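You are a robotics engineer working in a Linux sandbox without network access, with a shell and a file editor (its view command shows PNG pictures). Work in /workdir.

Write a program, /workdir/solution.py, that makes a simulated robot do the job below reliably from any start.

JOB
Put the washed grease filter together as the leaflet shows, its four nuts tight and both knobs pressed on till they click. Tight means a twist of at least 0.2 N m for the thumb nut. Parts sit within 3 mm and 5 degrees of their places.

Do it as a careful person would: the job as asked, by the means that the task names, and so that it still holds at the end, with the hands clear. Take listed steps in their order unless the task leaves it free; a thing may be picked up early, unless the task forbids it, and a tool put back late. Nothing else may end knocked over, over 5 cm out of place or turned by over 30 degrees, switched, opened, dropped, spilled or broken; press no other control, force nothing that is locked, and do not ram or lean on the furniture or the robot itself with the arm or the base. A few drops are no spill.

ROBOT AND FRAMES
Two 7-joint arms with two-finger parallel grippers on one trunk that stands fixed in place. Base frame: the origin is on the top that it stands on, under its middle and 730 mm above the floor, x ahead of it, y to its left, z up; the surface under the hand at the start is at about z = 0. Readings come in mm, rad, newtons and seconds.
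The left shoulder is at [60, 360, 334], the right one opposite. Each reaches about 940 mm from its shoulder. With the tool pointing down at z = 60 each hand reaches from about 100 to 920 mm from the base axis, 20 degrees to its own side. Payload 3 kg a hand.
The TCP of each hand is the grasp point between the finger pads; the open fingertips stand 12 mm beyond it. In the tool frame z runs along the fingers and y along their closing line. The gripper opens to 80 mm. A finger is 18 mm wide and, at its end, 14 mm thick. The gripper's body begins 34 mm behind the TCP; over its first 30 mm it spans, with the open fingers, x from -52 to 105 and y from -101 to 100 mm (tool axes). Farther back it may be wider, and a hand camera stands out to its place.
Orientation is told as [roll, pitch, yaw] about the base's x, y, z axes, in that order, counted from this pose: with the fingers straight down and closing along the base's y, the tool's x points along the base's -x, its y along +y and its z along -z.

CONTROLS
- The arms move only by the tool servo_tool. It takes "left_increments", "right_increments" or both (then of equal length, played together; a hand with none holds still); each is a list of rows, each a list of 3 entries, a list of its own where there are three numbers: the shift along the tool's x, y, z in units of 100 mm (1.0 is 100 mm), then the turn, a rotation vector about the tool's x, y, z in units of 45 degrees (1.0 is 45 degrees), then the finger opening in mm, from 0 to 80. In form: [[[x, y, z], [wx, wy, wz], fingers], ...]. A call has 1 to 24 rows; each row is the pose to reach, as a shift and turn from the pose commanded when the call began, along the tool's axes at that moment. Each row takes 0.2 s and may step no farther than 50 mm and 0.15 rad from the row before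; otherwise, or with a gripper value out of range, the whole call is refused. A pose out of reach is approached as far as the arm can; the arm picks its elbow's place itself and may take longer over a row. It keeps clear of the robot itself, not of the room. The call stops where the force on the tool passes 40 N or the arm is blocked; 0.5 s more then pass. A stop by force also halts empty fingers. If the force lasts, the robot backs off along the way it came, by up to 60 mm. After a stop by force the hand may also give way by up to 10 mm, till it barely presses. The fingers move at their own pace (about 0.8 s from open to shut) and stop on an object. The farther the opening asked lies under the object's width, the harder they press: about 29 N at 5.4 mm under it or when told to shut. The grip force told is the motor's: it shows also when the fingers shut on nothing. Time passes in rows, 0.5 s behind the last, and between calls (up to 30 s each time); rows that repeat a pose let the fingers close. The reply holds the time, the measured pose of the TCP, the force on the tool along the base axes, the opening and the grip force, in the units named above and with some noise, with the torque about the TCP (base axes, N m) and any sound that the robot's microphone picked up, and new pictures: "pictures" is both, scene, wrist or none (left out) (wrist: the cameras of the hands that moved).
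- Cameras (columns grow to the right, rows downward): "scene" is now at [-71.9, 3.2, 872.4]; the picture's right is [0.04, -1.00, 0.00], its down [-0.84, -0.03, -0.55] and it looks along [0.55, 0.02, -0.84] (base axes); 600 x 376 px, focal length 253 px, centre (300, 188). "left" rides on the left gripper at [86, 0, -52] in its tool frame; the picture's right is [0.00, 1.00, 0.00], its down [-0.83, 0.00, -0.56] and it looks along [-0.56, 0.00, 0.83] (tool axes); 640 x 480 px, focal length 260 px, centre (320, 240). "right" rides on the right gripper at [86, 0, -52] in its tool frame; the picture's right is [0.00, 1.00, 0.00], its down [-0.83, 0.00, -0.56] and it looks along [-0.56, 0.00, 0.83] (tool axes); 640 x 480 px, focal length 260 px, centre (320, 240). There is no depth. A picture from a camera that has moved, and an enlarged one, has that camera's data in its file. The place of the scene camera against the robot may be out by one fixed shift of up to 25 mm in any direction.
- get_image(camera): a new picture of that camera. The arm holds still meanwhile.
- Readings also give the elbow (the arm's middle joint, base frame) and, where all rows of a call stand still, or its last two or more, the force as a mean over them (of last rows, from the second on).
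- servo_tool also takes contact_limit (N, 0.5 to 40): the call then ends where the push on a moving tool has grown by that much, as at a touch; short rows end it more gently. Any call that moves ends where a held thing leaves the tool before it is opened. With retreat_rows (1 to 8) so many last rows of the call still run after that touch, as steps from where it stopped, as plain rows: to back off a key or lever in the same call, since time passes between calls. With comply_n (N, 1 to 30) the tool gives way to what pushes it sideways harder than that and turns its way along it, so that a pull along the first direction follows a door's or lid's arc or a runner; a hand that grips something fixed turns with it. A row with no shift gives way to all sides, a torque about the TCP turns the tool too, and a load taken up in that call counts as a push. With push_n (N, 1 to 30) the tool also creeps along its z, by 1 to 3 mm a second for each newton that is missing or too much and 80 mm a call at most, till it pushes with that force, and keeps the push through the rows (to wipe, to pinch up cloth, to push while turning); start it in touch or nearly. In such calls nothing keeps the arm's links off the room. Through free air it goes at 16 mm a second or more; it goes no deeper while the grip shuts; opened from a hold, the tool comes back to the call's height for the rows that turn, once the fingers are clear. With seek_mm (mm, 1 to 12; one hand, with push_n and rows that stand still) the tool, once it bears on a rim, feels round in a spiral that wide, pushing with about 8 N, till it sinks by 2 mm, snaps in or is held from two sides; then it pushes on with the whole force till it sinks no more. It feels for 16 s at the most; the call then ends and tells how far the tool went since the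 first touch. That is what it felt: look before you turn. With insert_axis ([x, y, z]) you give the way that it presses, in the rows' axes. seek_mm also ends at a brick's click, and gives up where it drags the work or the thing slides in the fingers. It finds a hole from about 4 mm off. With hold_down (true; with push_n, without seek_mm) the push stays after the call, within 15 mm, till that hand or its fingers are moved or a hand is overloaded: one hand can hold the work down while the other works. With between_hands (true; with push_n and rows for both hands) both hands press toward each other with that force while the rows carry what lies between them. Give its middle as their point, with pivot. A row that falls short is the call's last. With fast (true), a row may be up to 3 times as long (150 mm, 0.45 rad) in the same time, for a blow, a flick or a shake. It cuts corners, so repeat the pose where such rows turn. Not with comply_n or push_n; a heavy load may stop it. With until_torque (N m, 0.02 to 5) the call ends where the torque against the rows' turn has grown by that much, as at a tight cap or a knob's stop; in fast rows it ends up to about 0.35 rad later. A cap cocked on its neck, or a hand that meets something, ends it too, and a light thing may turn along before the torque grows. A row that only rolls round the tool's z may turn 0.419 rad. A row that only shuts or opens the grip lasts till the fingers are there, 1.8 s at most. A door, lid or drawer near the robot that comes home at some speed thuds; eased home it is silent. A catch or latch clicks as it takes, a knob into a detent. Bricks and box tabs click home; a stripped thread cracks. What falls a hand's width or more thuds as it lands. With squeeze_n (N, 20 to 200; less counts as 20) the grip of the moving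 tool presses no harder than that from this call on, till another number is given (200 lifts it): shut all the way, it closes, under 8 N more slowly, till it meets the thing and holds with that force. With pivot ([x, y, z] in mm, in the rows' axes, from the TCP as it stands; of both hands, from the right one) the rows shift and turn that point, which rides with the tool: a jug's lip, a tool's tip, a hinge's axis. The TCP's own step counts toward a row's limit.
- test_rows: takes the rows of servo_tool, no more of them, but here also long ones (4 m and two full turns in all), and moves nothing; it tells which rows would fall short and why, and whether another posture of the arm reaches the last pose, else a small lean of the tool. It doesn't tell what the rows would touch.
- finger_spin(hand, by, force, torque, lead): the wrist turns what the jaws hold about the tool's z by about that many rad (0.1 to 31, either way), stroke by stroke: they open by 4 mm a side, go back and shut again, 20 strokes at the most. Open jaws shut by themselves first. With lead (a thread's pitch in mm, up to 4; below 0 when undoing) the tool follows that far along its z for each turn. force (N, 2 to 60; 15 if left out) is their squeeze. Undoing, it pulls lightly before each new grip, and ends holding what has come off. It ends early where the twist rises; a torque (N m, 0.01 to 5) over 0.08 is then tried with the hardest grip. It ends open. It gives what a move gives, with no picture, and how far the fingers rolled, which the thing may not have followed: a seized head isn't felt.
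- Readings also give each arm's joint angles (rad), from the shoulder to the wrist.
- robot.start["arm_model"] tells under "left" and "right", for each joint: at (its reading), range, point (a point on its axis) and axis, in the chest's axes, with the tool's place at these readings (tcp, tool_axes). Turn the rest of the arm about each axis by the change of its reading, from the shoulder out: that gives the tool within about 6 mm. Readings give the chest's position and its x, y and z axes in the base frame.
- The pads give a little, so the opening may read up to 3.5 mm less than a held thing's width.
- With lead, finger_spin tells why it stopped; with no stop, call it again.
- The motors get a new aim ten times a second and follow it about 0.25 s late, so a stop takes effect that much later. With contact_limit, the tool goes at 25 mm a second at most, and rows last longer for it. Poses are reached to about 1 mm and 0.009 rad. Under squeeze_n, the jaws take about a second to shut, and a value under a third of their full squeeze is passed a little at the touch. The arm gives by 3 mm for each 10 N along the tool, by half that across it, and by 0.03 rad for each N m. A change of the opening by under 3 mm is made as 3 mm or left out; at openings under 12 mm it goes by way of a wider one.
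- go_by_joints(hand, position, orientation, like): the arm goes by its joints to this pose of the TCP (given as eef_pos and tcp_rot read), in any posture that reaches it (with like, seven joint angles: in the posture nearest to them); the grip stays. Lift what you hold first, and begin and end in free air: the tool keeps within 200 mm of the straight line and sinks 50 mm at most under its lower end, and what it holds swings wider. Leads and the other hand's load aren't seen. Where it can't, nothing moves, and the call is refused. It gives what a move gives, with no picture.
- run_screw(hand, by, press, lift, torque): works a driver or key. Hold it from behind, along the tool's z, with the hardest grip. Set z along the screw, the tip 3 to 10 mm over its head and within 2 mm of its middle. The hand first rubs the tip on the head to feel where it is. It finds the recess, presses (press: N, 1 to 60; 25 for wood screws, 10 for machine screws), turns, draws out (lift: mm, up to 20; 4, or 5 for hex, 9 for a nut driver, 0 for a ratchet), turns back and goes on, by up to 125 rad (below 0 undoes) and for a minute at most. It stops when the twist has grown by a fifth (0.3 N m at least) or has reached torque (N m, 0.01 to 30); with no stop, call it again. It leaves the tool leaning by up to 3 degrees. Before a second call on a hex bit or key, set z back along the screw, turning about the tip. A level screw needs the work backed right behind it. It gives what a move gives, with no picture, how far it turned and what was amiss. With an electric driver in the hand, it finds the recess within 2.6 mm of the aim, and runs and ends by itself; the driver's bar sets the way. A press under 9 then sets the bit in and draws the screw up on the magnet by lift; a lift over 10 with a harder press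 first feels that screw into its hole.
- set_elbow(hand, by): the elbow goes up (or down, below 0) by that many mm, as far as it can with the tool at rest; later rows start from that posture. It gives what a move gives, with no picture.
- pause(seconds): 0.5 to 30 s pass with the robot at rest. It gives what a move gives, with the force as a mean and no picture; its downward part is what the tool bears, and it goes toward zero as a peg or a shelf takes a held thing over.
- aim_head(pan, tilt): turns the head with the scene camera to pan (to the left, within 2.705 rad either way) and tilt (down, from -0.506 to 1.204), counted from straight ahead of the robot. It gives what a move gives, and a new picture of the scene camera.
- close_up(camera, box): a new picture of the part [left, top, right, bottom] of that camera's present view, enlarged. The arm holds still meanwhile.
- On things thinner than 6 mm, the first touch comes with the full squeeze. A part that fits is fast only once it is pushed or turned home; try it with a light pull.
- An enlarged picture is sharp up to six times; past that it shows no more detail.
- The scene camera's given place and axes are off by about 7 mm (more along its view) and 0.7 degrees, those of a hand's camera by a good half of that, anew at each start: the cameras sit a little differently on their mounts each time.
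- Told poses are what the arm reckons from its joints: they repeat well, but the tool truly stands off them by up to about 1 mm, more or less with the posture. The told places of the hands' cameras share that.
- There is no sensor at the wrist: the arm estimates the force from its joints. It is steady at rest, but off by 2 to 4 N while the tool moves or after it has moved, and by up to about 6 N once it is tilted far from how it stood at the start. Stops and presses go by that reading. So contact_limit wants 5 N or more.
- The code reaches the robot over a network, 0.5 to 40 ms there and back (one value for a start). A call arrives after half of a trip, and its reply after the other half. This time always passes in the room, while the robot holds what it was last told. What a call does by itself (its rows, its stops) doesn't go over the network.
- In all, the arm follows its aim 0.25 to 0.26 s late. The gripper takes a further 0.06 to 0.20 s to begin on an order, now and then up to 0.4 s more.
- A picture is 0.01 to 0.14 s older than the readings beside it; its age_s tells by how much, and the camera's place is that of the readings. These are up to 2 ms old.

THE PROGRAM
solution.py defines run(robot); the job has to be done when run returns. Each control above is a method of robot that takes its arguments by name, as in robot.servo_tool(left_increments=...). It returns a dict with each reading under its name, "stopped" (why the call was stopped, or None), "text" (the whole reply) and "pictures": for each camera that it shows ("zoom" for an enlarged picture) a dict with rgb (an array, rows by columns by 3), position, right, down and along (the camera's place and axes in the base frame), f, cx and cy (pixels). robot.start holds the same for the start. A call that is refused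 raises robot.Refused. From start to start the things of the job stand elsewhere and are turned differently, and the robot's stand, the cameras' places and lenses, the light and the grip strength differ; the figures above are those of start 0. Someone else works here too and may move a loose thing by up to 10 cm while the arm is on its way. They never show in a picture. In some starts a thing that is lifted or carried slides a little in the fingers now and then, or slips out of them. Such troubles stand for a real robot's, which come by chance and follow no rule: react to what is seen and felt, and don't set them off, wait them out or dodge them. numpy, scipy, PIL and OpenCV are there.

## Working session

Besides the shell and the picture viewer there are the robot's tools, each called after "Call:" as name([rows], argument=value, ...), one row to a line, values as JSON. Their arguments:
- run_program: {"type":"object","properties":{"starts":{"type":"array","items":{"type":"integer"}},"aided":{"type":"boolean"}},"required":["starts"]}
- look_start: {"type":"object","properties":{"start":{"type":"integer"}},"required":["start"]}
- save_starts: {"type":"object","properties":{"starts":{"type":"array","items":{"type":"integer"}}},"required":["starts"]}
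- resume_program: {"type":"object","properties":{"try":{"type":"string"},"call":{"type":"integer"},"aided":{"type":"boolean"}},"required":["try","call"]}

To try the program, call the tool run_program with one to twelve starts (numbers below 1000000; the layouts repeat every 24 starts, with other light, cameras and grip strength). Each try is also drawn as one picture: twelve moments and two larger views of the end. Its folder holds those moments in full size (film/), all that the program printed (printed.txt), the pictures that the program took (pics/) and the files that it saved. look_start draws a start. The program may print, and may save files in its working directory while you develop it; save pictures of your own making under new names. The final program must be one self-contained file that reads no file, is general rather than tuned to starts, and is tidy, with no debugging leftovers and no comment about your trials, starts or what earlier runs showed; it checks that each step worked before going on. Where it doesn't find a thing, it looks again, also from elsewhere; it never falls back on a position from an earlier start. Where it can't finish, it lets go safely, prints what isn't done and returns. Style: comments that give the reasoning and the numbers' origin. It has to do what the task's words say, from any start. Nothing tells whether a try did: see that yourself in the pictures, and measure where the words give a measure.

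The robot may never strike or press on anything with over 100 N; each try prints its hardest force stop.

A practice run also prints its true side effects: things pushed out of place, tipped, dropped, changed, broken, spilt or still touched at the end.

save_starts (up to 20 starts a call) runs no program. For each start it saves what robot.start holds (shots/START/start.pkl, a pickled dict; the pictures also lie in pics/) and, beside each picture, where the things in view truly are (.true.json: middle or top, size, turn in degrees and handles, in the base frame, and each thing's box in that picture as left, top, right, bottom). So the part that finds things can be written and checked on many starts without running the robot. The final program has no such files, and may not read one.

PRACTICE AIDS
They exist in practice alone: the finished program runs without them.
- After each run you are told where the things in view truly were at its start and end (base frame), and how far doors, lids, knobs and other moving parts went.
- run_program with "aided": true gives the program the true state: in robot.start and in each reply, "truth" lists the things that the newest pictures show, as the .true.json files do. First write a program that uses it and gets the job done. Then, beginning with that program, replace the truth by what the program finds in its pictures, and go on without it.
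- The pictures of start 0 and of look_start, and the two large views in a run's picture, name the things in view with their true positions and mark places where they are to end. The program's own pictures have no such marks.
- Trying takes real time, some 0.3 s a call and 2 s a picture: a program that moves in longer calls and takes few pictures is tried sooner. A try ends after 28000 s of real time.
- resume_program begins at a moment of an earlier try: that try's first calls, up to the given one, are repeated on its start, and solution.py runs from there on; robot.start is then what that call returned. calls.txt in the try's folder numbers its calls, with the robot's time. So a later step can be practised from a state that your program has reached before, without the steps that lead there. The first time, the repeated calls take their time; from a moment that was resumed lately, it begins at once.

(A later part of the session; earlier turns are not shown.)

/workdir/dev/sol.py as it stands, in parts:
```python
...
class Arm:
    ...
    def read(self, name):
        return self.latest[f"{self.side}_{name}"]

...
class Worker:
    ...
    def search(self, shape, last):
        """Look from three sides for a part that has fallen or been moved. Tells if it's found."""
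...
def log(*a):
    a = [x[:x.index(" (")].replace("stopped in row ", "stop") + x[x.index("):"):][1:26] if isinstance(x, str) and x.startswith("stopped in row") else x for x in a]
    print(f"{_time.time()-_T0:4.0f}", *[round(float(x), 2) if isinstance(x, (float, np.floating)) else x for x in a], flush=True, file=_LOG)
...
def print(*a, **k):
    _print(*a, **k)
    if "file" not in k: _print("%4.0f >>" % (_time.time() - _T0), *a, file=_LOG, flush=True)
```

Call:
run_program(starts=[72,73,74,75,76,77,78,79,80,81,82,83])

```text
start 72: the program ran to its end; ended at 1156 s after 731 calls; force stops 0; side effects: none; picture: runs/042_start72/film.png
truly, at the start (base frame, mm): filter frame middle [452.0, 25.0, 37.0], turned 90.0 degrees; short baffle middle [663.0, -290.0, 16.0], turned -2.0 degrees; short baffle middle [580.0, -232.0, 16.0], turned -180.0 degrees; short baffle middle [514.0, -233.0, 16.0], turned -180.0 degrees; short baffle middle [448.0, -233.0, 16.0], turned -180.0 degrees; short baffle middle [382.0, -234.0, 16.0], turned -180.0 degrees; long baffle middle [601.0, 480.0, 12.0], turned -89.0 degrees; long baffle middle [540.0, 298.0, 16.0], turned -180.0 degrees; long baffle middle [470.0, 297.0, 16.0], turned -180.0 degrees; long baffle middle [372.0, 302.0, 16.0], turned 161.0 degrees; clamp bar middle [663.0, 112.0, 18.0], turned -88.0 degrees; clamp bar middle [591.0, 26.0, 18.0], turned 90.0 degrees; lifting knob middle [411.0, -345.0, 20.0], turned -18.0 degrees; lifting knob middle [548.0, -355.0, 20.0], turned 1.0 degrees; thumb nut middle [607.0, 375.0, 16.0], turned -173.0 degrees; thumb nut middle [679.0, 347.0, 16.0], turned -130.0 degrees
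truly, at the end (base frame, mm): filter frame middle [451.0, 26.0, 37.0], turned 91.0 degrees; short baffle middle [452.0, 26.0, 24.0], turned 91.0 degrees; short baffle middle [450.0, 81.0, 24.0], turned 91.0 degrees; short baffle middle [449.0, 138.0, 24.0], turned 91.0 degrees; short baffle middle [453.0, -86.0, 24.0], turned -89.0 degrees; short baffle middle [452.0, -31.0, 24.0], turned -89.0 degrees; long baffle middle [450.0, 53.0, 32.0], turned 91.0 degrees; long baffle middle [450.0, 109.0, 32.0], turned -90.0 degrees; long baffle middle [451.0, -59.0, 32.0], turned -90.0 degrees; long baffle middle [452.0, -2.0, 32.0], turned -89.0 degrees; clamp bar middle [525.0, 25.0, 49.0], turned -89.0 degrees; clamp bar middle [377.0, 24.0, 49.0], turned 91.0 degrees; lifting knob middle [525.0, 25.0, 61.0], turned 73.0 degrees; lifting knob middle [377.0, 24.0, 61.0], turned 92.0 degrees; thumb nut middle [523.0, 167.0, 57.0], turned 66.0 degrees; thumb nut middle [526.0, -115.0, 57.0], turned 78.0 degrees
Trying again: stopped in row 2 (left hand): the held thing left the tool; the commanded pose is now the measured one.
Trying again: a knob doesn't lie as it was thought to.
The filter is together.

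start 73: the program ran to its end; ended at 1022 s after 662 calls; force stops 0; side effects: none; picture: runs/042_start73/film.png
truly, at the start (base frame, mm): filter frame middle [437.0, 18.0, 37.0], turned 90.0 degrees; short baffle middle [622.0, -429.0, 16.0], turned 3.0 degrees; short baffle middle [590.0, -211.0, 16.0], turned 135.0 degrees; short baffle middle [498.0, -240.0, 16.0], turned -180.0 degrees; short baffle middle [432.0, -240.0, 16.0], turned -180.0 degrees; short baffle middle [351.0, -277.0, 16.0], turned 174.0 degrees; long baffle middle [595.0, 291.0, 16.0], turned -180.0 degrees; long baffle middle [525.0, 290.0, 16.0], turned -180.0 degrees; long baffle middle [455.0, 290.0, 16.0], turned -180.0 degrees; long baffle middle [385.0, 289.0, 16.0], turned -180.0 degrees; clamp bar middle [632.0, 19.0, 18.0], turned 90.0 degrees; clamp bar middle [576.0, 18.0, 18.0], turned 90.0 degrees; lifting knob middle [461.0, -349.0, 20.0], turned -44.0 degrees; lifting knob middle [427.0, -419.0, 20.0], turned -34.0 degrees; thumb nut middle [395.0, 466.0, 16.0], turned 117.0 degrees; thumb nut middle [659.0, 286.0, 16.0], turned -155.0 degrees
truly, at the end (base frame, mm): filter frame middle [435.0, 18.0, 37.0], turned 90.0 degrees; short baffle middle [436.0, 19.0, 24.0], turned 90.0 degrees; short baffle middle [435.0, 131.0, 24.0], turned 90.0 degrees; short baffle middle [436.0, -37.0, 24.0], turned -90.0 degrees; short baffle middle [436.0, -93.0, 24.0], turned -90.0 degrees; short baffle middle [436.0, 75.0, 24.0], turned 90.0 degrees; long baffle middle [436.0, 46.0, 32.0], turned -90.0 degrees; long baffle middle [436.0, -10.0, 32.0], turned -90.0 degrees; long baffle middle [436.0, -65.0, 32.0], turned -90.0 degrees; long baffle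 middle [436.0, 102.0, 32.0], turned -90.0 degrees; clamp bar middle [508.0, 19.0, 49.0], turned 90.0 degrees; clamp bar middle [361.0, 18.0, 49.0], turned 90.0 degrees; lifting knob middle [508.0, 19.0, 61.0], turned 59.0 degrees; lifting knob middle [361.0, 18.0, 61.0], turned 56.0 degrees; thumb nut middle [362.0, 159.0, 57.0], turned 16.0 degrees; thumb nut middle [510.0, 159.0, 57.0], turned 92.0 degrees
Trying again: a short baffle doesn't lie as it was thought to.
The filter is together.

start 74: the program ran to its end; ended at 1021 s after 711 calls; force stops 0; side effects: none; picture: runs/042_start74/film.png
truly, at the start (base frame, mm): filter frame middle [440.0, 10.0, 37.0], turned 90.0 degrees; short baffle middle [632.0, -248.0, 16.0], turned 180.0 degrees; short baffle middle [580.0, -407.0, 16.0], turned -120.0 degrees; short baffle middle [500.0, -248.0, 16.0], turned 180.0 degrees; short baffle middle [434.0, -248.0, 16.0], turned 180.0 degrees; short baffle middle [368.0, -248.0, 16.0], turned 180.0 degrees; long baffle middle [600.0, 282.0, 16.0], turned 180.0 degrees; long baffle middle [530.0, 282.0, 16.0], turned 180.0 degrees; long baffle middle [460.0, 282.0, 16.0], turned 180.0 degrees; long baffle middle [349.0, 373.0, 16.0], turned 139.0 degrees; clamp bar middle [635.0, 10.0, 18.0], turned 90.0 degrees; clamp bar middle [579.0, 10.0, 18.0], turned 90.0 degrees; lifting knob middle [350.0, -354.0, 20.0], turned -174.0 degrees; lifting knob middle [413.0, -348.0, 20.0], turned -152.0 degrees; thumb nut middle [579.0, 402.0, 16.0], turned 144.0 degrees; thumb nut middle [458.0, 459.0, 16.0], turned 101.0 degrees
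truly, at the end (base frame, mm): filter frame middle [438.0, 11.0, 37.0], turned 90.0 degrees; short baffle middle [438.0, 67.0, 24.0], turned 90.0 degrees; short baffle middle [438.0, 11.0, 24.0], turned -90.0 degrees; short baffle middle [438.0, 123.0, 24.0], turned 90.0 degrees; short baffle middle [439.0, -100.0, 24.0], turned -90.0 degrees; short baffle middle [438.0, -45.0, 24.0], turned -90.0 degrees; long baffle middle [438.0, -17.0, 32.0], turned 90.0 degrees; long baffle middle [439.0, 94.0, 32.0], turned -90.0 degrees; long baffle middle [438.0, -73.0, 32.0], turned -90.0 degrees; long baffle middle [438.0, 39.0, 32.0], turned -90.0 degrees; clamp bar middle [512.0, 10.0, 49.0], turned 90.0 degrees; clamp bar middle [364.0, 11.0, 49.0], turned 90.0 degrees; lifting knob middle [512.0, 10.0, 61.0], turned -173.0 degrees; lifting knob middle [364.0, 11.0, 61.0], turned -62.0 degrees; thumb nut middle [364.0, -130.0, 57.0], turned 30.0 degrees; thumb nut middle [513.0, 152.0, 57.0], turned -49.0 degrees
Trying again: stopped in row 2 (left hand): the held thing left the tool; the commanded pose is now the measured one.
The filter is together.

start 75: the program ran to its end; ended at 1112 s after 780 calls; force stops 0; side effects: none; picture: runs/042_start75/film.png
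truly, at the start (base frame, mm): filter frame middle [499.0, -154.0, 37.0], turned 90.0 degrees; short baffle middle [693.0, -411.0, 16.0], turned -180.0 degrees; short baffle middle [627.0, -411.0, 16.0], turned -180.0 degrees; short baffle middle [534.0, -573.0, 16.0], turned 1.0 degrees; short baffle middle [495.0, -412.0, 16.0], turned -180.0 degrees; short baffle middle [429.0, -413.0, 16.0], turned -180.0 degrees; long baffle middle [657.0, 119.0, 16.0], turned -180.0 degrees; long baffle middle [587.0, 119.0, 16.0], turned -180.0 degrees; long baffle middle [517.0, 118.0, 16.0], turned -180.0 degrees; long baffle middle [412.0, 127.0, 16.0], turned 173.0 degrees; clamp bar middle [694.0, -153.0, 18.0], turned 90.0 degrees; clamp bar middle [638.0, -153.0, 18.0], turned 90.0 degrees; lifting knob middle [670.0, -532.0, 20.0], turned 63.0 degrees; lifting knob middle [435.0, -575.0, 20.0], turned -126.0 degrees; thumb nut middle [707.0, 266.0, 16.0], turned -163.0 degrees; thumb nut middle [367.0, 280.0, 13.0], turned 4.0 degrees
truly, at the end (base frame, mm): filter frame middle [498.0, -154.0, 37.0], turned 90.0 degrees; short baffle middle [498.0, -98.0, 24.0], turned -90.0 degrees; short baffle middle [498.0, -209.0, 24.0], turned -90.0 degrees; short baffle middle [498.0, -154.0, 24.0], turned 90.0 degrees; short baffle middle [499.0, -266.0, 24.0], turned -89.0 degrees; short baffle middle [496.0, -42.0, 24.0], turned 91.0 degrees; long baffle middle [497.0, -126.0, 32.0], turned -90.0 degrees; long baffle middle [496.0, -70.0, 32.0], turned -90.0 degrees; long baffle middle [499.0, -238.0, 32.0], turned -90.0 degrees; long baffle middle [498.0, -181.0, 32.0], turned -90.0 degrees; clamp bar middle [571.0, -154.0, 49.0], turned 91.0 degrees; clamp bar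 middle [424.0, -154.0, 49.0], turned 91.0 degrees; lifting knob middle [571.0, -154.0, 61.0], turned 149.0 degrees; lifting knob middle [424.0, -154.0, 61.0], turned 55.0 degrees; thumb nut middle [571.0, -12.0, 57.0], turned 108.0 degrees; thumb nut middle [573.0, -294.0, 57.0], turned 34.0 degrees
Trying again: stopped in row 10 (left hand): the held thing left the tool; the commanded pose is now the measured one.
Trying again: stopped in row 8 (right hand): the held thing left the tool; the commanded pose is now the measured one.
The filter is together.

start 76: the program ran to its end; ended at 1045 s after 767 calls; force stops 0; side effects: none; picture: runs/042_start76/film.png
truly, at the start (base frame, mm): filter frame middle [490.0, -140.0, 37.0], turned 90.0 degrees; short baffle middle [692.0, -538.0, 16.0], turned 176.0 degrees; short baffle middle [616.0, -398.0, 16.0], turned 180.0 degrees; short baffle middle [550.0, -398.0, 16.0], turned 180.0 degrees; short baffle middle [484.0, -398.0, 16.0], turned 180.0 degrees; short baffle middle [391.0, -504.0, 16.0], turned 42.0 degrees; long baffle middle [650.0, 132.0, 16.0], turned 180.0 degrees; long baffle middle [580.0, 195.0, 16.0], turned 12.0 degrees; long baffle middle [510.0, 132.0, 16.0], turned 180.0 degrees; long baffle middle [440.0, 132.0, 16.0], turned 180.0 degrees; clamp bar middle [685.0, -140.0, 18.0], turned 90.0 degrees; clamp bar middle [629.0, -140.0, 18.0], turned 90.0 degrees; lifting knob middle [518.0, -549.0, 20.0], turned 155.0 degrees; lifting knob middle [709.0, -396.0, 20.0], turned 57.0 degrees; thumb nut middle [654.0, 253.0, 16.0], turned 178.0 degrees; thumb nut middle [709.0, 146.0, 16.0], turned -118.0 degrees
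truly, at the end (base frame, mm): filter frame middle [489.0, -139.0, 37.0], turned 90.0 degrees; short baffle middle [490.0, -139.0, 24.0], turned -90.0 degrees; short baffle middle [489.0, -195.0, 24.0], turned -90.0 degrees; short baffle middle [490.0, -28.0, 24.0], turned 90.0 degrees; short baffle middle [489.0, -251.0, 24.0], turned -90.0 degrees; short baffle middle [490.0, -83.0, 24.0], turned -91.0 degrees; long baffle middle [489.0, -167.0, 32.0], turned -90.0 degrees; long baffle middle [490.0, -111.0, 32.0], turned 90.0 degrees; long baffle middle [489.0, -223.0, 32.0], turned -90.0 degrees; long baffle middle [490.0, -55.0, 32.0], turned -90.0 degrees; clamp bar middle [563.0, -139.0, 49.0], turned 90.0 degrees; clamp bar middle [415.0, -138.0, 49.0], turned 90.0 degrees; lifting knob middle [563.0, -139.0, 61.0], turned 6.0 degrees; lifting knob middle [415.0, -138.0, 61.0], turned 146.0 degrees; thumb nut middle [415.0, -280.0, 57.0], turned -127.0 degrees; thumb nut middle [416.0, 2.0, 57.0], turned -147.0 degrees
Trying again: a long baffle doesn't lie as it was thought to.
The filter is together.

start 77: the program ran to its end; ended at 1036 s after 697 calls; force stops 0; side effects: none; picture: runs/042_start77/film.png
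truly, at the start (base frame, mm): filter frame middle [445.0, 30.0, 37.0], turned 90.0 degrees; short baffle middle [637.0, -229.0, 16.0], turned 180.0 degrees; short baffle middle [571.0, -229.0, 16.0], turned 180.0 degrees; short baffle middle [505.0, -229.0, 16.0], turned 180.0 degrees; short baffle middle [439.0, -228.0, 16.0], turned 180.0 degrees; short baffle middle [358.0, -382.0, 16.0], turned -45.0 degrees; long baffle middle [606.0, 301.0, 16.0], turned 180.0 degrees; long baffle middle [536.0, 301.0, 16.0], turned 180.0 degrees; long baffle middle [466.0, 301.0, 16.0], turned 180.0 degrees; long baffle middle [396.0, 302.0, 16.0], turned 180.0 degrees; clamp bar middle [640.0, 29.0, 18.0], turned 90.0 degrees; clamp bar middle [584.0, 29.0, 18.0], turned 90.0 degrees; lifting knob middle [486.0, -399.0, 20.0], turned -170.0 degrees; lifting knob middle [648.0, -373.0, 20.0], turned -100.0 degrees; thumb nut middle [495.0, 434.0, 16.0], turned -177.0 degrees; thumb nut middle [666.0, 380.0, 16.0], turned 15.0 degrees
truly, at the end (base frame, mm): filter frame middle [444.0, 30.0, 37.0], turned 90.0 degrees; short baffle middle [444.0, 86.0, 24.0], turned 90.0 degrees; short baffle middle [445.0, -26.0, 24.0], turned -90.0 degrees; short baffle middle [443.0, 142.0, 24.0], turned 90.0 degrees; short baffle middle [445.0, -82.0, 24.0], turned 90.0 degrees; short baffle middle [445.0, 30.0, 24.0], turned 90.0 degrees; long baffle middle [444.0, 57.0, 32.0], turned -90.0 degrees; long baffle middle [444.0, 2.0, 32.0], turned -90.0 degrees; long baffle middle [444.0, -55.0, 32.0], turned -90.0 degrees; long baffle middle [443.0, 113.0, 32.0], turned -90.0 degrees; clamp bar middle [518.0, 30.0, 49.0], turned 90.0 degrees; clamp bar middle [371.0, 29.0, 49.0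], turned 90.0 degrees; lifting knob middle [371.0, 29.0, 61.0], turned -80.0 degrees; lifting knob middle [518.0, 30.0, 61.0], turned -10.0 degrees; thumb nut middle [370.0, -111.0, 57.0], turned 3.0 degrees; thumb nut middle [518.0, 171.0, 57.0], turned -102.0 degrees
Trying again: a short baffle doesn't lie as it was thought to.
The filter is together.

start 78: the program ran to its end; ended at 1082 s after 701 calls; force stops 0; side effects: none; picture: runs/042_start78/film.png
truly, at the start (base frame, mm): filter frame middle [449.0, 3.0, 37.0], turned 90.0 degrees; short baffle middle [642.0, -254.0, 16.0], turned -180.0 degrees; short baffle middle [576.0, -255.0, 16.0], turned -180.0 degrees; short baffle middle [510.0, -255.0, 16.0], turned -180.0 degrees; short baffle middle [605.0, -435.0, 16.0], turned -123.0 degrees; short baffle middle [343.0, -347.0, 16.0], turned -133.0 degrees; long baffle middle [608.0, 276.0, 16.0], turned -180.0 degrees; long baffle middle [538.0, 275.0, 16.0], turned -180.0 degrees; long baffle middle [370.0, 470.0, 15.0], turned 74.0 degrees; long baffle middle [398.0, 275.0, 16.0], turned -180.0 degrees; clamp bar middle [644.0, 4.0, 18.0], turned 90.0 degrees; clamp bar middle [588.0, 4.0, 18.0], turned 90.0 degrees; lifting knob middle [491.0, -439.0, 20.0], turned -84.0 degrees; lifting knob middle [374.0, -223.0, 20.0], turned -84.0 degrees; thumb nut middle [350.0, 377.0, 16.0], turned 5.0 degrees; thumb nut middle [483.0, 222.0, 16.0], turned 86.0 degrees
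truly, at the end (base frame, mm): filter frame middle [449.0, 3.0, 37.0], turned 90.0 degrees; short baffle middle [449.0, -53.0, 24.0], turned -90.0 degrees; short baffle middle [449.0, 115.0, 24.0], turned 90.0 degrees; short baffle middle [449.0, -109.0, 24.0], turned -90.0 degrees; short baffle middle [449.0, 3.0, 24.0], turned 90.0 degrees; short baffle middle [449.0, 59.0, 24.0], turned 90.0 degrees; long baffle middle [448.0, -25.0, 32.0], turned -90.0 degrees; long baffle middle [449.0, 86.0, 32.0], turned -90.0 degrees; long baffle middle [448.0, 30.0, 32.0], turned 90.0 degrees; long baffle middle [449.0, -81.0, 32.0], turned -90.0 degrees; clamp bar middle [522.0, 3.0, 49.0], turned 90.0 degrees; clamp bar middle [375.0, 2.0, 49.0], turned 90.0 degrees; lifting knob middle [522.0, 3.0, 61.0], turned 96.0 degrees; lifting knob middle [375.0, 2.0, 61.0], turned 6.0 degrees; thumb nut middle [375.0, -138.0, 57.0], turned -54.0 degrees; thumb nut middle [375.0, 144.0, 57.0], turned -28.0 degrees
Trying again: a short baffle doesn't lie as it was thought to.
The filter is together.

start 79: the program ran to its end; ended at 1008 s after 701 calls; force stops 0; side effects: none; picture: runs/042_start79/film.png
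truly, at the start (base frame, mm): filter frame middle [445.0, 22.0, 37.0], turned 90.0 degrees; short baffle middle [637.0, -235.0, 16.0], turned -180.0 degrees; short baffle middle [571.0, -235.0, 16.0], turned -180.0 degrees; short baffle middle [505.0, -236.0, 16.0], turned -180.0 degrees; short baffle middle [595.0, -441.0, 15.0], turned 105.0 degrees; short baffle middle [364.0, -272.0, 16.0], turned -178.0 degrees; long baffle middle [605.0, 295.0, 16.0], turned -180.0 degrees; long baffle middle [535.0, 295.0, 16.0], turned -180.0 degrees; long baffle middle [656.0, 477.0, 16.0], turned -175.0 degrees; long baffle middle [339.0, 478.0, 16.0], turned -133.0 degrees; clamp bar middle [640.0, 23.0, 18.0], turned 90.0 degrees; clamp bar middle [584.0, 23.0, 18.0], turned 90.0 degrees; lifting knob middle [636.0, -341.0, 20.0], turned -107.0 degrees; lifting knob middle [415.0, -381.0, 20.0], turned -150.0 degrees; thumb nut middle [663.0, 311.0, 16.0], turned 47.0 degrees; thumb nut middle [487.0, 349.0, 16.0], turned 24.0 degrees
truly, at the end (base frame, mm): filter frame middle [444.0, 23.0, 37.0], turned 90.0 degrees; short baffle middle [443.0, 79.0, 24.0], turned 90.0 degrees; short baffle middle [443.0, 135.0, 24.0], turned 90.0 degrees; short baffle middle [445.0, -89.0, 24.0], turned -90.0 degrees; short baffle middle [445.0, 23.0, 24.0], turned 90.0 degrees; short baffle middle [443.0, -33.0, 24.0], turned -90.0 degrees; long baffle middle [444.0, 107.0, 32.0], turned -90.0 degrees; long baffle middle [445.0, -61.0, 32.0], turned -90.0 degrees; long baffle middle [444.0, -5.0, 32.0], turned -90.0 degrees; long baffle middle [443.0, 50.0, 32.0], turned -90.0 degrees; clamp bar middle [517.0, 24.0, 49.0], turned 90.0 degrees; clamp bar middle [369.0,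 23.0, 49.0], turned 90.0 degrees; lifting knob middle [517.0, 24.0, 61.0], turned -16.0 degrees; lifting knob middle [369.0, 23.0, 61.0], turned -60.0 degrees; thumb nut middle [518.0, 164.0, 57.0], turned 106.0 degrees; thumb nut middle [370.0, 164.0, 57.0], turned -123.0 degrees
The filter is together.

start 80: the program ran to its end; ended at 1267 s after 819 calls; force stops 0; side effects: none; picture: runs/042_start80/film.png
truly, at the start (base frame, mm): filter frame middle [435.0, -87.0, 37.0], turned 90.0 degrees; short baffle middle [628.0, -344.0, 16.0], turned -180.0 degrees; short baffle middle [577.0, -516.0, 16.0], turned -171.0 degrees; short baffle middle [531.0, -359.0, 16.0], turned -177.0 degrees; short baffle middle [430.0, -345.0, 16.0], turned -180.0 degrees; short baffle middle [364.0, -346.0, 16.0], turned -180.0 degrees; long baffle middle [594.0, 185.0, 16.0], turned -180.0 degrees; long baffle middle [524.0, 185.0, 16.0], turned -180.0 degrees; long baffle middle [454.0, 185.0, 16.0], turned -180.0 degrees; long baffle middle [384.0, 185.0, 16.0], turned -180.0 degrees; clamp bar middle [630.0, -86.0, 18.0], turned 90.0 degrees; clamp bar middle [574.0, -87.0, 18.0], turned 90.0 degrees; lifting knob middle [388.0, -488.0, 20.0], turned -37.0 degrees; lifting knob middle [267.0, -386.0, 12.0], turned 167.0 degrees; thumb nut middle [677.0, 199.0, 12.0], turned -5.0 degrees; thumb nut middle [514.0, 388.0, 13.0], turned -175.0 degrees
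truly, at the end (base frame, mm): filter frame middle [435.0, -88.0, 37.0], turned 90.0 degrees; short baffle middle [434.0, -31.0, 24.0], turned 90.0 degrees; short baffle middle [434.0, -87.0, 24.0], turned -90.0 degrees; short baffle middle [436.0, -143.0, 24.0], turned -90.0 degrees; short baffle middle [436.0, -200.0, 24.0], turned -90.0 degrees; short baffle middle [434.0, 24.0, 24.0], turned 90.0 degrees; long baffle middle [435.0, -60.0, 32.0], turned -90.0 degrees; long baffle middle [435.0, -116.0, 32.0], turned -89.0 degrees; long baffle middle [435.0, -172.0, 32.0], turned -90.0 degrees; long baffle middle [434.0, -4.0, 32.0], turned -90.0 degrees; clamp bar middle [508.0, -86.0, 49.0], turned 90.0 degrees; clamp bar middle [362.0, -87.0, 49.0], turned 90.0 degrees; lifting knob middle [508.0, -86.0, 61.0], turned 56.0 degrees; lifting knob middle [362.0, -87.0, 61.0], turned -176.0 degrees; thumb nut middle [510.0, -228.0, 57.0], turned -54.0 degrees; thumb nut middle [508.0, 54.0, 57.0], turned -147.0 degrees
Trying again: a short baffle doesn't lie as it was thought to.
Trying again: a knob doesn't lie as it was thought to.
The filter is together.

start 81: the program ran to its end; ended at 1085 s after 705 calls; force stops 0; side effects: none; picture: runs/042_start81/film.png
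truly, at the start (base frame, mm): filter frame middle [449.0, 40.0, 37.0], turned 90.0 degrees; short baffle middle [640.0, -219.0, 16.0], turned 180.0 degrees; short baffle middle [574.0, -219.0, 16.0], turned 180.0 degrees; short baffle middle [508.0, -219.0, 16.0], turned 180.0 degrees; short baffle middle [378.0, -210.0, 16.0], turned 32.0 degrees; short baffle middle [380.0, -365.0, 16.0], turned 169.0 degrees; long baffle middle [610.0, 311.0, 16.0], turned 180.0 degrees; long baffle middle [540.0, 311.0, 16.0], turned 180.0 degrees; long baffle middle [376.0, 348.0, 16.0], turned 100.0 degrees; long baffle middle [344.0, 479.0, 12.0], turned 3.0 degrees; clamp bar middle [644.0, 39.0, 18.0], turned 90.0 degrees; clamp bar middle [589.0, 48.0, 18.0], turned 92.0 degrees; lifting knob middle [625.0, -359.0, 20.0], turned 101.0 degrees; lifting knob middle [495.0, -407.0, 20.0], turned 5.0 degrees; thumb nut middle [669.0, 230.0, 16.0], turned -27.0 degrees; thumb nut middle [427.0, 437.0, 16.0], turned -138.0 degrees
truly, at the end (base frame, mm): filter frame middle [448.0, 41.0, 37.0], turned 90.0 degrees; short baffle middle [448.0, 96.0, 24.0], turned -90.0 degrees; short baffle middle [447.0, -15.0, 24.0], turned -90.0 degrees; short baffle middle [448.0, 152.0, 24.0], turned 90.0 degrees; short baffle middle [447.0, -71.0, 24.0], turned 90.0 degrees; short baffle middle [447.0, 41.0, 24.0], turned -90.0 degrees; long baffle middle [447.0, 13.0, 32.0], turned -91.0 degrees; long baffle middle [447.0, -43.0, 32.0], turned -90.0 degrees; long baffle middle [449.0, 124.0, 32.0], turned 90.0 degrees; long baffle middle [447.0, 69.0, 32.0], turned -90.0 degrees; clamp bar middle [521.0, 39.0, 49.0], turned 90.0 degrees; clamp bar middle [373.0, 41.0, 49.0],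 turned 90.0 degrees; lifting knob middle [521.0, 39.0, 61.0], turned -169.0 degrees; lifting knob middle [373.0, 41.0, 61.0], turned 95.0 degrees; thumb nut middle [373.0, -100.0, 57.0], turned 155.0 degrees; thumb nut middle [523.0, 181.0, 57.0], turned 88.0 degrees
Trying again: stopped in row 1 (right hand): the held thing left the tool; the commanded pose is now the measured one.
Trying again: a long baffle doesn't lie as it was thought to.
Trying again: stopped in row 5 (left hand): the held thing left the tool; the commanded pose is now the measured one.
Trying again: stopped in row 2 (left hand): the held thing left the tool; the commanded pose is now the measured one.
The filter is together.

start 82: the program ran to its end; ended at 1106 s after 734 calls; force stops 0; side effects: none; picture: runs/042_start82/film.png
truly, at the start (base frame, mm): filter frame middle [431.0, 13.0, 37.0], turned 90.0 degrees; short baffle middle [623.0, -245.0, 16.0], turned 180.0 degrees; short baffle middle [557.0, -245.0, 16.0], turned 180.0 degrees; short baffle middle [583.0, -351.0, 16.0], turned -89.0 degrees; short baffle middle [361.0, -358.0, 16.0], turned -88.0 degrees; short baffle middle [386.0, -440.0, 16.0], turned -98.0 degrees; long baffle middle [592.0, 285.0, 16.0], turned 180.0 degrees; long baffle middle [516.0, 327.0, 16.0], turned 176.0 degrees; long baffle middle [452.0, 285.0, 16.0], turned 180.0 degrees; long baffle middle [382.0, 285.0, 16.0], turned 180.0 degrees; clamp bar middle [626.0, 13.0, 18.0], turned 90.0 degrees; clamp bar middle [570.0, 13.0, 18.0], turned 90.0 degrees; lifting knob middle [520.0, -504.0, 12.0], turned -135.0 degrees; lifting knob middle [613.0, -408.0, 20.0], turned -77.0 degrees; thumb nut middle [680.0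, 233.0, 13.0], turned 92.0 degrees; thumb nut middle [652.0, 429.0, 16.0], turned -22.0 degrees
truly, at the end (base frame, mm): filter frame middle [431.0, 13.0, 37.0], turned 90.0 degrees; short baffle middle [430.0, 125.0, 24.0], turned 90.0 degrees; short baffle middle [431.0, -99.0, 24.0], turned -90.0 degrees; short baffle middle [431.0, 69.0, 24.0], turned -90.0 degrees; short baffle middle [430.0, -43.0, 24.0], turned -90.0 degrees; short baffle middle [430.0, 13.0, 24.0], turned -90.0 degrees; long baffle middle [431.0, -15.0, 32.0], turned -90.0 degrees; long baffle middle [431.0, 40.0, 32.0], turned -90.0 degrees; long baffle middle [430.0, -71.0, 32.0], turned -90.0 degrees; long baffle middle [430.0, 97.0, 32.0], turned -90.0 degrees; clamp bar middle [504.0, 12.0, 49.0], turned 90.0 degrees; clamp bar middle [357.0, 14.0, 49.0], turned 90.0 degrees; lifting knob middle [504.0, 12.0, 61.0], turned 108.0 degrees; lifting knob middle [357.0, 14.0, 61.0], turned 103.0 degrees; thumb nut middle [504.0, -128.0, 57.0], turned -90.0 degrees; thumb nut middle [505.0, 154.0, 57.0], turned 157.0 degrees
The filter is together.

start 83: the program ran to its end; ended at 1235 s after 839 calls; force stops 0; side effects: none; picture: runs/042_start83/film.png
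truly, at the start (base frame, mm): filter frame middle [446.0, 13.0, 37.0], turned 91.0 degrees; short baffle middle [649.0, -285.0, 16.0], turned -7.0 degrees; short baffle middle [583.0, -330.0, 16.0], turned 2.0 degrees; short baffle middle [510.0, -244.0, 16.0], turned -179.0 degrees; short baffle middle [444.0, -245.0, 16.0], turned -179.0 degrees; short baffle middle [332.0, -315.0, 16.0], turned -50.0 degrees; long baffle middle [602.0, 288.0, 16.0], turned -179.0 degrees; long baffle middle [333.0, 304.0, 12.0], turned -175.0 degrees; long baffle middle [521.0, 312.0, 16.0], turned 169.0 degrees; long baffle middle [374.0, 476.0, 12.0], turned -88.0 degrees; clamp bar middle [641.0, 16.0, 18.0], turned 91.0 degrees; clamp bar middle [585.0, 15.0, 18.0], turned 91.0 degrees; lifting knob middle [655.0, -392.0, 20.0], turned 64.0 degrees; lifting knob middle [620.0, -442.0, 20.0], turned -24.0 degrees; thumb nut middle [411.0, 384.0, 16.0], turned -22.0 degrees; thumb nut middle [653.0, 316.0, 16.0], turned -77.0 degrees
truly, at the end (base frame, mm): filter frame middle [445.0, 13.0, 37.0], turned 91.0 degrees; short baffle middle [446.0, -42.0, 24.0], turned 91.0 degrees; short baffle middle [444.0, 69.0, 24.0], turned -89.0 degrees; short baffle middle [448.0, -98.0, 24.0], turned -89.0 degrees; short baffle middle [445.0, 13.0, 24.0], turned 91.0 degrees; short baffle middle [444.0, 125.0, 24.0], turned -89.0 degrees; long baffle middle [445.0, 98.0, 32.0], turned -89.0 degrees; long baffle middle [447.0, -14.0, 32.0], turned -89.0 degrees; long baffle middle [447.0, -71.0, 32.0], turned -89.0 degrees; long baffle middle [446.0, 41.0, 32.0], turned 91.0 degrees; clamp bar middle [519.0, 14.0, 49.0], turned 91.0 degrees; clamp bar middle [371.0, 13.0, 49.0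], turned 91.0 degrees; lifting knob middle [371.0, 13.0, 61.0], turned 153.0 degrees; lifting knob middle [519.0, 14.0, 61.0], turned 55.0 degrees; thumb nut middle [373.0, -129.0, 57.0], turned -75.0 degrees; thumb nut middle [518.0, 155.0, 57.0], turned -43.0 degrees
Trying again: stopped in row 15 (right hand): the held thing left the tool; the commanded pose is now the measured one.
Trying again: stopped in row 2 (left hand): the held thing left the tool; the commanded pose is now the measured one.
Trying again: stopped in row 3 (right hand): the held thing left the tool; the commanded pose is now the measured one.
The filter is together.
```

```bash
cd /workdir; cp -r src src_042; for d in runs/042_start*; do python3 - $d <<'E'
import sys,re
L=open(sys.argv[1]+'/log.txt').read().split('\n')
out=[];cur='';cl=0;q=0
for l in L:
    if ' stroke ' in l: cur+=('S' if 'torque grew' in l else '.') if ' True ' in l else ('s' if 'torque grew' in l else ',')
    if 'confirm thumb' in l and cur: out.append(cur); cur=''
    if 'push 30' in l: out.append('K:'+('click' if 'click' in l else 'NONE'))
    m=re.search(r'Q1 \w+ \w+ \[ ?(-?[\d.]+)',l)
    if m: q=max(q,abs(float(m.group(1))))
print(sys.argv[1][-2:],' '.join(out),'maxQ1',q)
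E
done; grep -h "!!" runs/042_start*/log.txt | sed 's/.*!!//' | cut -c1-90 | sort | uniq -c | sort -rn | head
```

```text
72 ,,.....SS ,s,,....SS ,,.....S.S ,,,,...SS K:NONE K:NONE maxQ1 0
73 ,,,,....SS ,,,....SS ,,,,....SS ,,,,...SS K:NONE K:NONE maxQ1 0
74 ,,,,...SS ,,,....SS ,,,....SS ,,,,...SS K:NONE K:NONE maxQ1 0
75 ,,.....SS ,,,....SS ,,,....SS ,,,....SS K:NONE K:NONE maxQ1 0
76 ,,,,...SS ,,,,...SS ,,,....SS ,,,....SS K:NONE K:NONE maxQ1 0
77 ,,,....SS ,s,,.....SS s,,S...S ,s,,....SS K:NONE K:NONE maxQ1 0
78 ,,,,,,.SS ,,,,,,.....SS ,,,,,...SS ,,,s,,....SS K:NONE K:NONE maxQ1 1.4
79 ,,,,,..SS ,,,,S..S s,,.....SS ,,,....SS K:NONE K:NONE maxQ1 2.3
80 ,,,,....SS ,,,......SS ,s,....SS ,s.....SS K:NONE K:NONE maxQ1 1.7
81 ,,,,....SS ,,,....SS ,,,,,.....SS ,,,,...S.S K:NONE K:NONE maxQ1 0
82 ,,,,...SS ,,,,,..SS ,,,....SS ,,,.....SS K:NONE K:NONE maxQ1 1.4
83 ,,,,.....S.S ,,,,,,,,......SS ,,,,.....SS ,,,,...SS K:NONE K:NONE maxQ1 1.4
     24  None snap
```

```bash
cd /workdir; grep -h "confirm" runs/042_start*/log.txt | python3 -c "
import sys,re,collections,numpy as np
D=collections.defaultdict(list)
for l in sys.stdin:
    m=re.search(r'confirm (\w+ ?\w*?) ([\d.]+) \((.*)\|.*frame ([\d.]+)',l)
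    D[m.group(1)].append([float(m.group(2)),*map(float,m.group(3).split()),float(m.group(4))])
for k,v in D.items():
    v=np.array(v); print(k,len(v),'min',v.min(0),'max',v.max(0))
"; for s in 72 76 78 80 81; do echo == $s; grep -B3 -A2 "doesn't lie" runs/042_start$s/log.txt | cut -c1-170; done
```

```text
short baffle 60 min [ 0.55 -1.7  -0.9  -2.    0.54] max [0.73 1.1  1.5  1.5  0.78]
long baffle 48 min [ 0.6  -1.6  -1.1  -1.7   0.58] max [0.76 1.8  1.2  2.   0.76]
clamp bar 24 min [ 0.47 -3.2  -1.3   0.    0.52] max [0.61 2.9  0.9  3.4  0.65]
thumb nut 48 min [ 0.44 -1.6  -1.2  -1.9   0.53] max [0.79 1.5  1.4  1.   0.88]
knob 24 min [ 0.49 -1.5  -1.2  -1.8   0.53] max [0.72 3.5  1.5  1.5  0.81]
== 72
2180 push 30.0 {'comply_n': 3} None snap None
2187 confirm knob 0.65 (-0.4 -0.2 0.5|0.2 0.1 -0.0) frame 0.72
k153 k154 2197 inspect knob 0.15 (552.2 178.1 21.7|-90.5 -5.3 5.2) was (531.0 205.0 21.2|7.5 89.1 -7.6)
k155 2197 >> Trying again: a knob doesn't lie as it was thought to.
2255 fallen [(0.46, 43, 43, False, '(457 178 26)', 'roll -105'), (0.68, 28, 24, np.False_, '(454 64 15)', 'roll 57'), (0.65, 26, 20, np.False_, '(443 65 15)', 'roll 60'),
k156 k157 k158 2306 parts k0.3(409 -348)
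== 76
k73 k74  700 inspect long baffle 0.93 (649.7 131.0 7.2|0.1 0.0 90.0) was (649.9 132.8 8.2|-1.1 -1.0 89.9)
k75  703 pick left True (-32.0 0.0 15.0|0.0 0.0 180.0) 50.0
 705 inspect long baffle 0.09 (650.5 131.8 7.2|0.1 0.0 89.7) was (649.7 131.0 7.2|0.1 0.0 90.0)
k76  705 >> Trying again: a long baffle doesn't lie as it was thought to.
 764 fallen [(0.86, 217, 217, True, '(672 111 16)', 'roll -1'), (0.86, 217, 217, True, '(672 111 16)', 'roll -1'), (0.86, 217, 217, True, '(672 111 16)', 'roll -1'), (0.8
k77 k78 k79  789 inspect long baffle 0.9 (672.0 110.5 7.7|-0.7 -0.6 91.5) was (671.9 111.0 8.2|-0.9 -1.1 91.3)
== 78
 224 inspect short baffle 0.83 (509.6 -254.3 7.6|0.7 0.6 90.2) was (509.7 -254.0 7.7|0.6 0.7 90.1)
k1  226 pick right True (0.0 -17.0 17.0|0.0 0.0 0.0) 16.0
 230 inspect short baffle 0.09 (509.8 -252.9 7.6|1.5 1.4 90.4) was (509.6 -254.3 7.6|0.7 0.6 90.2)
k2  230 >> Trying again: a short baffle doesn't lie as it was thought to.
 263 fallen [(0.67, 220, 220, True, '(449 -293 15)', 'roll 0'), (0.67, 220, 220, True, '(449 -293 15)', 'roll 0'), (0.67, 220, 220, True, '(449 -293 15)', 'roll 0'), (0.6
k3 k4 k5  286 inspect short baffle 0.77 (448.6 -293.0 7.2|-0.4 -0.7 87.8) was (448.8 -293.3 7.2|-0.1 0.1 87.9)
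== 80
k42  536 seated None [1.0, 1.6, -0.7] (0.6 0.2 0.0|0.7 -0.1 -0.2)
 544 confirm short baffle 0.62 (-0.1 0.7 -0.8|1.0 -0.5 -0.1) frame 0.61
k43 k44  556 inspect short baffle 0.49 (577.2 -522.7 6.5|-0.2 -0.1 98.6) was (578.1 -516.1 8.0|-1.3 -1.7 98.3)
k45  556 >> Trying again: a short baffle doesn't lie as it was thought to.
 580 fallen [(0.57, 186, 193, True, '(577 -516 16)', 'roll -1'), (0.57, 186, 193, True, '(577 -516 16)', 'roll -1'), (0.57, 186, 193, True, '(577 -516 16)', 'roll -1'), (
k46 k47 k48  603 inspect short baffle 0.66 (576.4 -516.5 6.7|-0.4 -0.7 98.8) was (577.5 -516.1 7.8|-0.4 -1.1 98.7)
--
2146 elbow right 30.06 [0.  0.6 0.4] (-1.0 0.3 -0.6|-0.2 -0.1 -0.1) None
2161 elbow left 11.31 [0.1 0.7 0.5] (0.1 -0.1 0.0|0.0 0.0 0.0) None
2164 inspect knob 0.35 (636.4 -39.5 7.9|0.1 -1.6 -0.4) was (636.7 -50.8 30.0|-87.4 -53.5 -45.5)
k151 2164 >> Trying again: a knob doesn't lie as it was thought to.
2195 fallen [(0.52, 116, 116, True, '(636 -50 22)', 'roll -68'), (0.51, 115, 115, True, '(636 -50 22)', 'roll -68'), (0.51, 115, 115, True, '(636 -50 22)', 'roll -68'), (
k152 k153 k154 2209 inspect knob 0.67 (636.7 -64.4 15.5|-68.2 0.1 0.0) was (636.4 -65.5 15.9|-68.4 0.2 -0.1)
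== 81
 832 confirm long baffle 0.63 (0.3 0.1 0.2|0.0 0.8 0.1) frame 0.71
k85 k86  846 elbow left 37.14 [ 0.4 -0.2 -1. ] (1.1 -0.6 -0.4|-0.1 0.1 -0.1) None
 848 inspect long baffle 0.42 (341.0 480.7 8.0|-0.8 -0.8 93.3) was (345.6 477.6 8.8|-10.7 -9.3 93.2)
k87  848 >> Trying again: a long baffle doesn't lie as it was thought to.
 852 untwisted [0.1, 0.0, -0.1, 2.0, 0.0, 1.1, -0.0] (620.5 360.2 343.3|0.0 0.0 -0.1)
 887 fallen [(0.75, 205, 217, True, '(344 479 13)', 'roll -12'), (0.75, 205, 217, True, '(344 479 13)', 'roll -12'), (0.75, 205, 217, True, '(344 479 13)', 'roll -12'), (
```

```bash
cd /workdir; for d in runs/039_start* runs/042_start*; do python3 - $d <<'E'
import sys,re
L=open(sys.argv[1]+'/log.txt').read().split('\n')
out=[];cur=''
for l in L:
    m=re.search(r' stroke ([\d.]+) (True|False)',l)
    if m:
        s=re.search(r'stop(\d+): the torque',l)
        cur+=(f"[{'S' if m.group(2)=='True' else 's'}{s.group(1)}@{float(m.group(1)):.1f}]" if s else '.' if m.group(2)=='True' else ',')
    if 'confirm thumb' in l and cur: out.append(cur); cur=''
print(sys.argv[1][-2:],'  '.join(out))
E
done; grep -B1 -A9 "sweep" runs/042_start77/log.txt | cut -c1-130 | sed -n 24,36p;  grep -B2 -A3 -m3 "Q1.*\[ *-\?2\.[0-9]" runs/042_start79/log.txt | cut -c1-170
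```

```text
48 ,,,,...[S8@6.1][S4@6.1]  ,,,,,..[S8@6.1][S4@6.2]  ,,,,,..[S5@6.0][S3@6.1]  ,,,,,..[S5@6.0][S3@6.1]
49 ,,,,,...[S3@6.7][S3@6.7]  ,,,,,,.[S13@6.4].[S8@7.6]  ,,,,,,.[S7@6.1].[S4@7.0]  ,,,,,....[S10@7.9][S3@7.9]
50 ,,,,,,,[S8@6.1][S3@6.1]  ,,,,,..[S6@6.0][S3@6.0]  ,,,,,,.[S8@6.1][S3@6.1]  ,,,,,..[S7@6.0][S3@6.1]
51 ,,,,,..[S8@6.1][S3@6.1]  ,,,,,..[S6@6.0][S3@6.0]  ,,,,...[S7@6.0][S5@6.2]  ,,,,...[S8@6.1][S3@6.1]
52 ,......[S7@6.0][S3@6.1]  ,......[S8@6.1][S13@6.7]  ,,.....[S7@6.1][S4@6.1]  ,,,,,..[S7@6.1][S3@6.1]
53 ,,,,...[S8@6.1][S8@6.5]  ,,,,,...[S9@7.0][S4@7.1]  ,,,,,..[S7@6.1][S4@6.3]
54 ,,[s7@2.0],,...[S3@6.2][S4@6.2]  ,,,,...[S6@6.0].[S5@7.0]  ,,,,,,.[S11@6.3][S4@6.4]  ,,,,...[S7@6.1][S3@6.1]
55 [s9@0.4],,,,..[S15@6.1][S4@6.2]  [s12@0.6],,,,..[S13@6.2][S4@6.3]  ,,,,,..[S8@6.1][S3@6.1]  [s15@0.8],,,,..[S8@6.1][S3@6.1]
56 ,[s10@1.2][s8@1.6],,[S8@3.6][S12@4.2]  ,,[s13@2.3],,..[S10@6.0].[S3@6.9]  ,,,,...[S7@6.0][S3@6.1]  ,,,,,..[S7@6.0][S3@6.1]
57 ,,,,,..[S11@6.3][S4@6.4]  ,,,,,...[S6@6.9][S6@7.1]  ,,,,,,.[S9@6.2].[S4@7.0]  ,,,,,....[S3@7.5][S6@7.7]
58 ,,,,,..[S7@6.1][S4@6.2]  ,,,,,..[S12@6.4][S5@6.5]  ,,,,,..[S8@6.1][S3@6.2]  ,,,,,,.[S6@6.0][S3@6.0]
59 ,,,,,..[S9@6.2][S3@6.2]  [s6@0.2],,,,,..[S4@6.1].[S3@6.9]  ,,,,,,..[S3@6.6][S3@6.7]  ,[s15@1.7],,,..[S8@6.1][S12@6.7]
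72 ,,.....[S15@6.6][S3@6.6]  ,[s4@0.9],,....[S10@6.1][S3@6.2]  ,,.....[S8@6.1].[S6@7.2]  ,,,,...[S8@6.1][S4@6.1]
73 ,,,,....[S4@6.7][S4@6.8]  ,,,....[S11@6.3][S4@6.4]  ,,,,....[S3@6.7][S7@6.9]  ,,,,...[S7@6.1][S5@6.3]
74 ,,,,...[S8@6.1][S3@6.1]  ,,,....[S8@6.1][S3@6.1]  ,,,....[S8@6.1][S4@6.1]  ,,,,...[S7@6.0][S3@6.1]
75 ,,.....[S6@6.0][S4@6.1]  ,,,....[S8@6.1][S4@6.1]  ,,,....[S6@6.1][S4@6.1]  ,,,....[S7@6.1][S3@6.1]
76 ,,,,...[S6@6.0][S12@6.6]  ,,,,...[S7@6.1][S4@6.1]  ,,,....[S7@6.1][S3@6.1]  ,,,....[S15@6.6][S10@7.1]
77 ,,,....[S8@6.1][S4@6.2]  ,[s8@1.1],,.....[S5@6.1][S3@6.1]  [s15@0.8],,[S15@3.3]...[S9@6.1]  ,[s6@1.0],,....[S4@6.1][S5@6.2]
78 ,,,,,,.[S11@6.3][S9@6.7]  ,,,,,,.....[S3@7.0][S6@7.2]  ,,,,,...[S9@7.1][S3@7.1]  ,,,[s4@2.6],,....[S7@7.8][S4@7.9]
79 ,,,,,..[S8@6.2][S4@6.2]  ,,,,[S10@3.8]..[S14@6.1]  [s5@0.2],,.....[S11@6.5][S3@6.5]  ,,,....[S8@6.1][S4@6.2]
80 ,,,,....[S7@6.1][S3@6.2]  ,,,......[S3@6.3][S3@6.4]  ,[s15@1.7],....[S7@6.0][S3@6.1]  ,[s15@1.6].....[S10@6.2][S3@6.2]
81 ,,,,....[S4@6.7][S4@6.7]  ,,,....[S8@6.1][S4@6.2]  ,,,,,.....[S3@8.4][S3@8.4]  ,,,,...[S7@6.1].[S3@7.0]
82 ,,,,...[S14@6.1][S3@6.1]  ,,,,,..[S6@6.0][S3@6.1]  ,,,....[S8@6.1][S4@6.2]  ,,,.....[S3@6.1][S4@6.2]
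83 ,,,,.....[S12@6.0].[S6@6.8]  ,,,,,,,,......[S6@6.1][S4@6.2]  ,,,,.....[S8@6.4][S3@6.4]  ,,,,...[S14@6.5][S4@6.6]
--
1450 over True (1.7 -0.7 5.3|0.2 0.3 0.1)
1453 sweep [1.1 1.  0.9 0.8 0.6 0.5 0.4 0.2 0.1]
1474 stroke 0.78 False 24.9 [-0.3, 1.7, -1.7] [518.8 170.   70.4] stop15: the torque grew by the 
1495 stroke 1.61 False 25.5 [-2.2, 2.2, -1.0] [518.3 170.5  69.8] None
1511 stroke 2.43 False 24.9 [-4.2, 4.5, -1.4] [517.6 170.9  69.2] None
1529 stroke 3.26 True 24.5 [0.5, -0.8, -2.7] [518.1 170.6  68.5] stop15: the torque grew by the 
1544 stroke 4.09 True 24.5 [4.5, 1.8, -1.6] [518.7 170.1  67.6] None
1565 stroke 4.92 True 24.5 [-0.6, 1.7, -1.6] [518.  170.2  67.1] None
1581 stroke 5.75 True 24.5 [0.2, 0.9, -2.1] [517.9 170.5  66. ] None
1593 stroke 6.11 True 24.9 [3.0, -1.7, -2.0] [518.7 169.9  66.1] stop9: the torque grew by the 
1600 confirm thumb nut 0.67 (1.0 -0.4 1.0|0.4 -0.4 0.0) frame 0.61
--
 904 elbow left 15.22 [ 1.8  0.1 -2. ] (1.1 -0.0 -0.2|-0.0 -0.2 -0.1) None
 906 Q1 left servo_tool [ 1.9  0.2 -1.9  2.9  0.9  0.3 -1.5] (379.8 415.8 103.8|-1.8 -4.6 -35.2)
 908 Q1 left set_elbow [ 2.1  0.2 -2.1  2.9  0.7  0.3 -1.3] (379.6 416.5 103.7|-1.8 -4.6 -35.3)
 908 elbow left 9.14 [ 2.1  0.2 -2.1] (0.9 0.0 0.3|0.0 -0.0 0.1) None
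 909 Q1 left servo_tool [ 2.2  0.2 -1.9  2.9  0.8  0.3 -1. ] (392.7 342.8 104.2|-1.2 -4.5 -28.2)
 910 Q1 left set_elbow [ 2.3  0.1 -2.1  2.9  0.7  0.2 -0.9] (392.5 343.1 104.0|-1.3 -4.4 -28.2)
 910 elbow left 6.43 [ 2.3  0.1 -2.1] (0.7 -0.4 0.1|0.1 0.2 0.1) None
 912 Q1 left servo_tool [ 2.1  0.1 -1.8  2.9  0.5  0.2 -0.5] (405.5 270.0 104.6|-0.7 -4.8 -21.3)
 914 Q1 left servo_tool [ 1.7  0.2 -1.2  2.8  0.5  0.2 -0.1] (419.5 197.4 104.8|-0.4 -5.0 -14.0)
```

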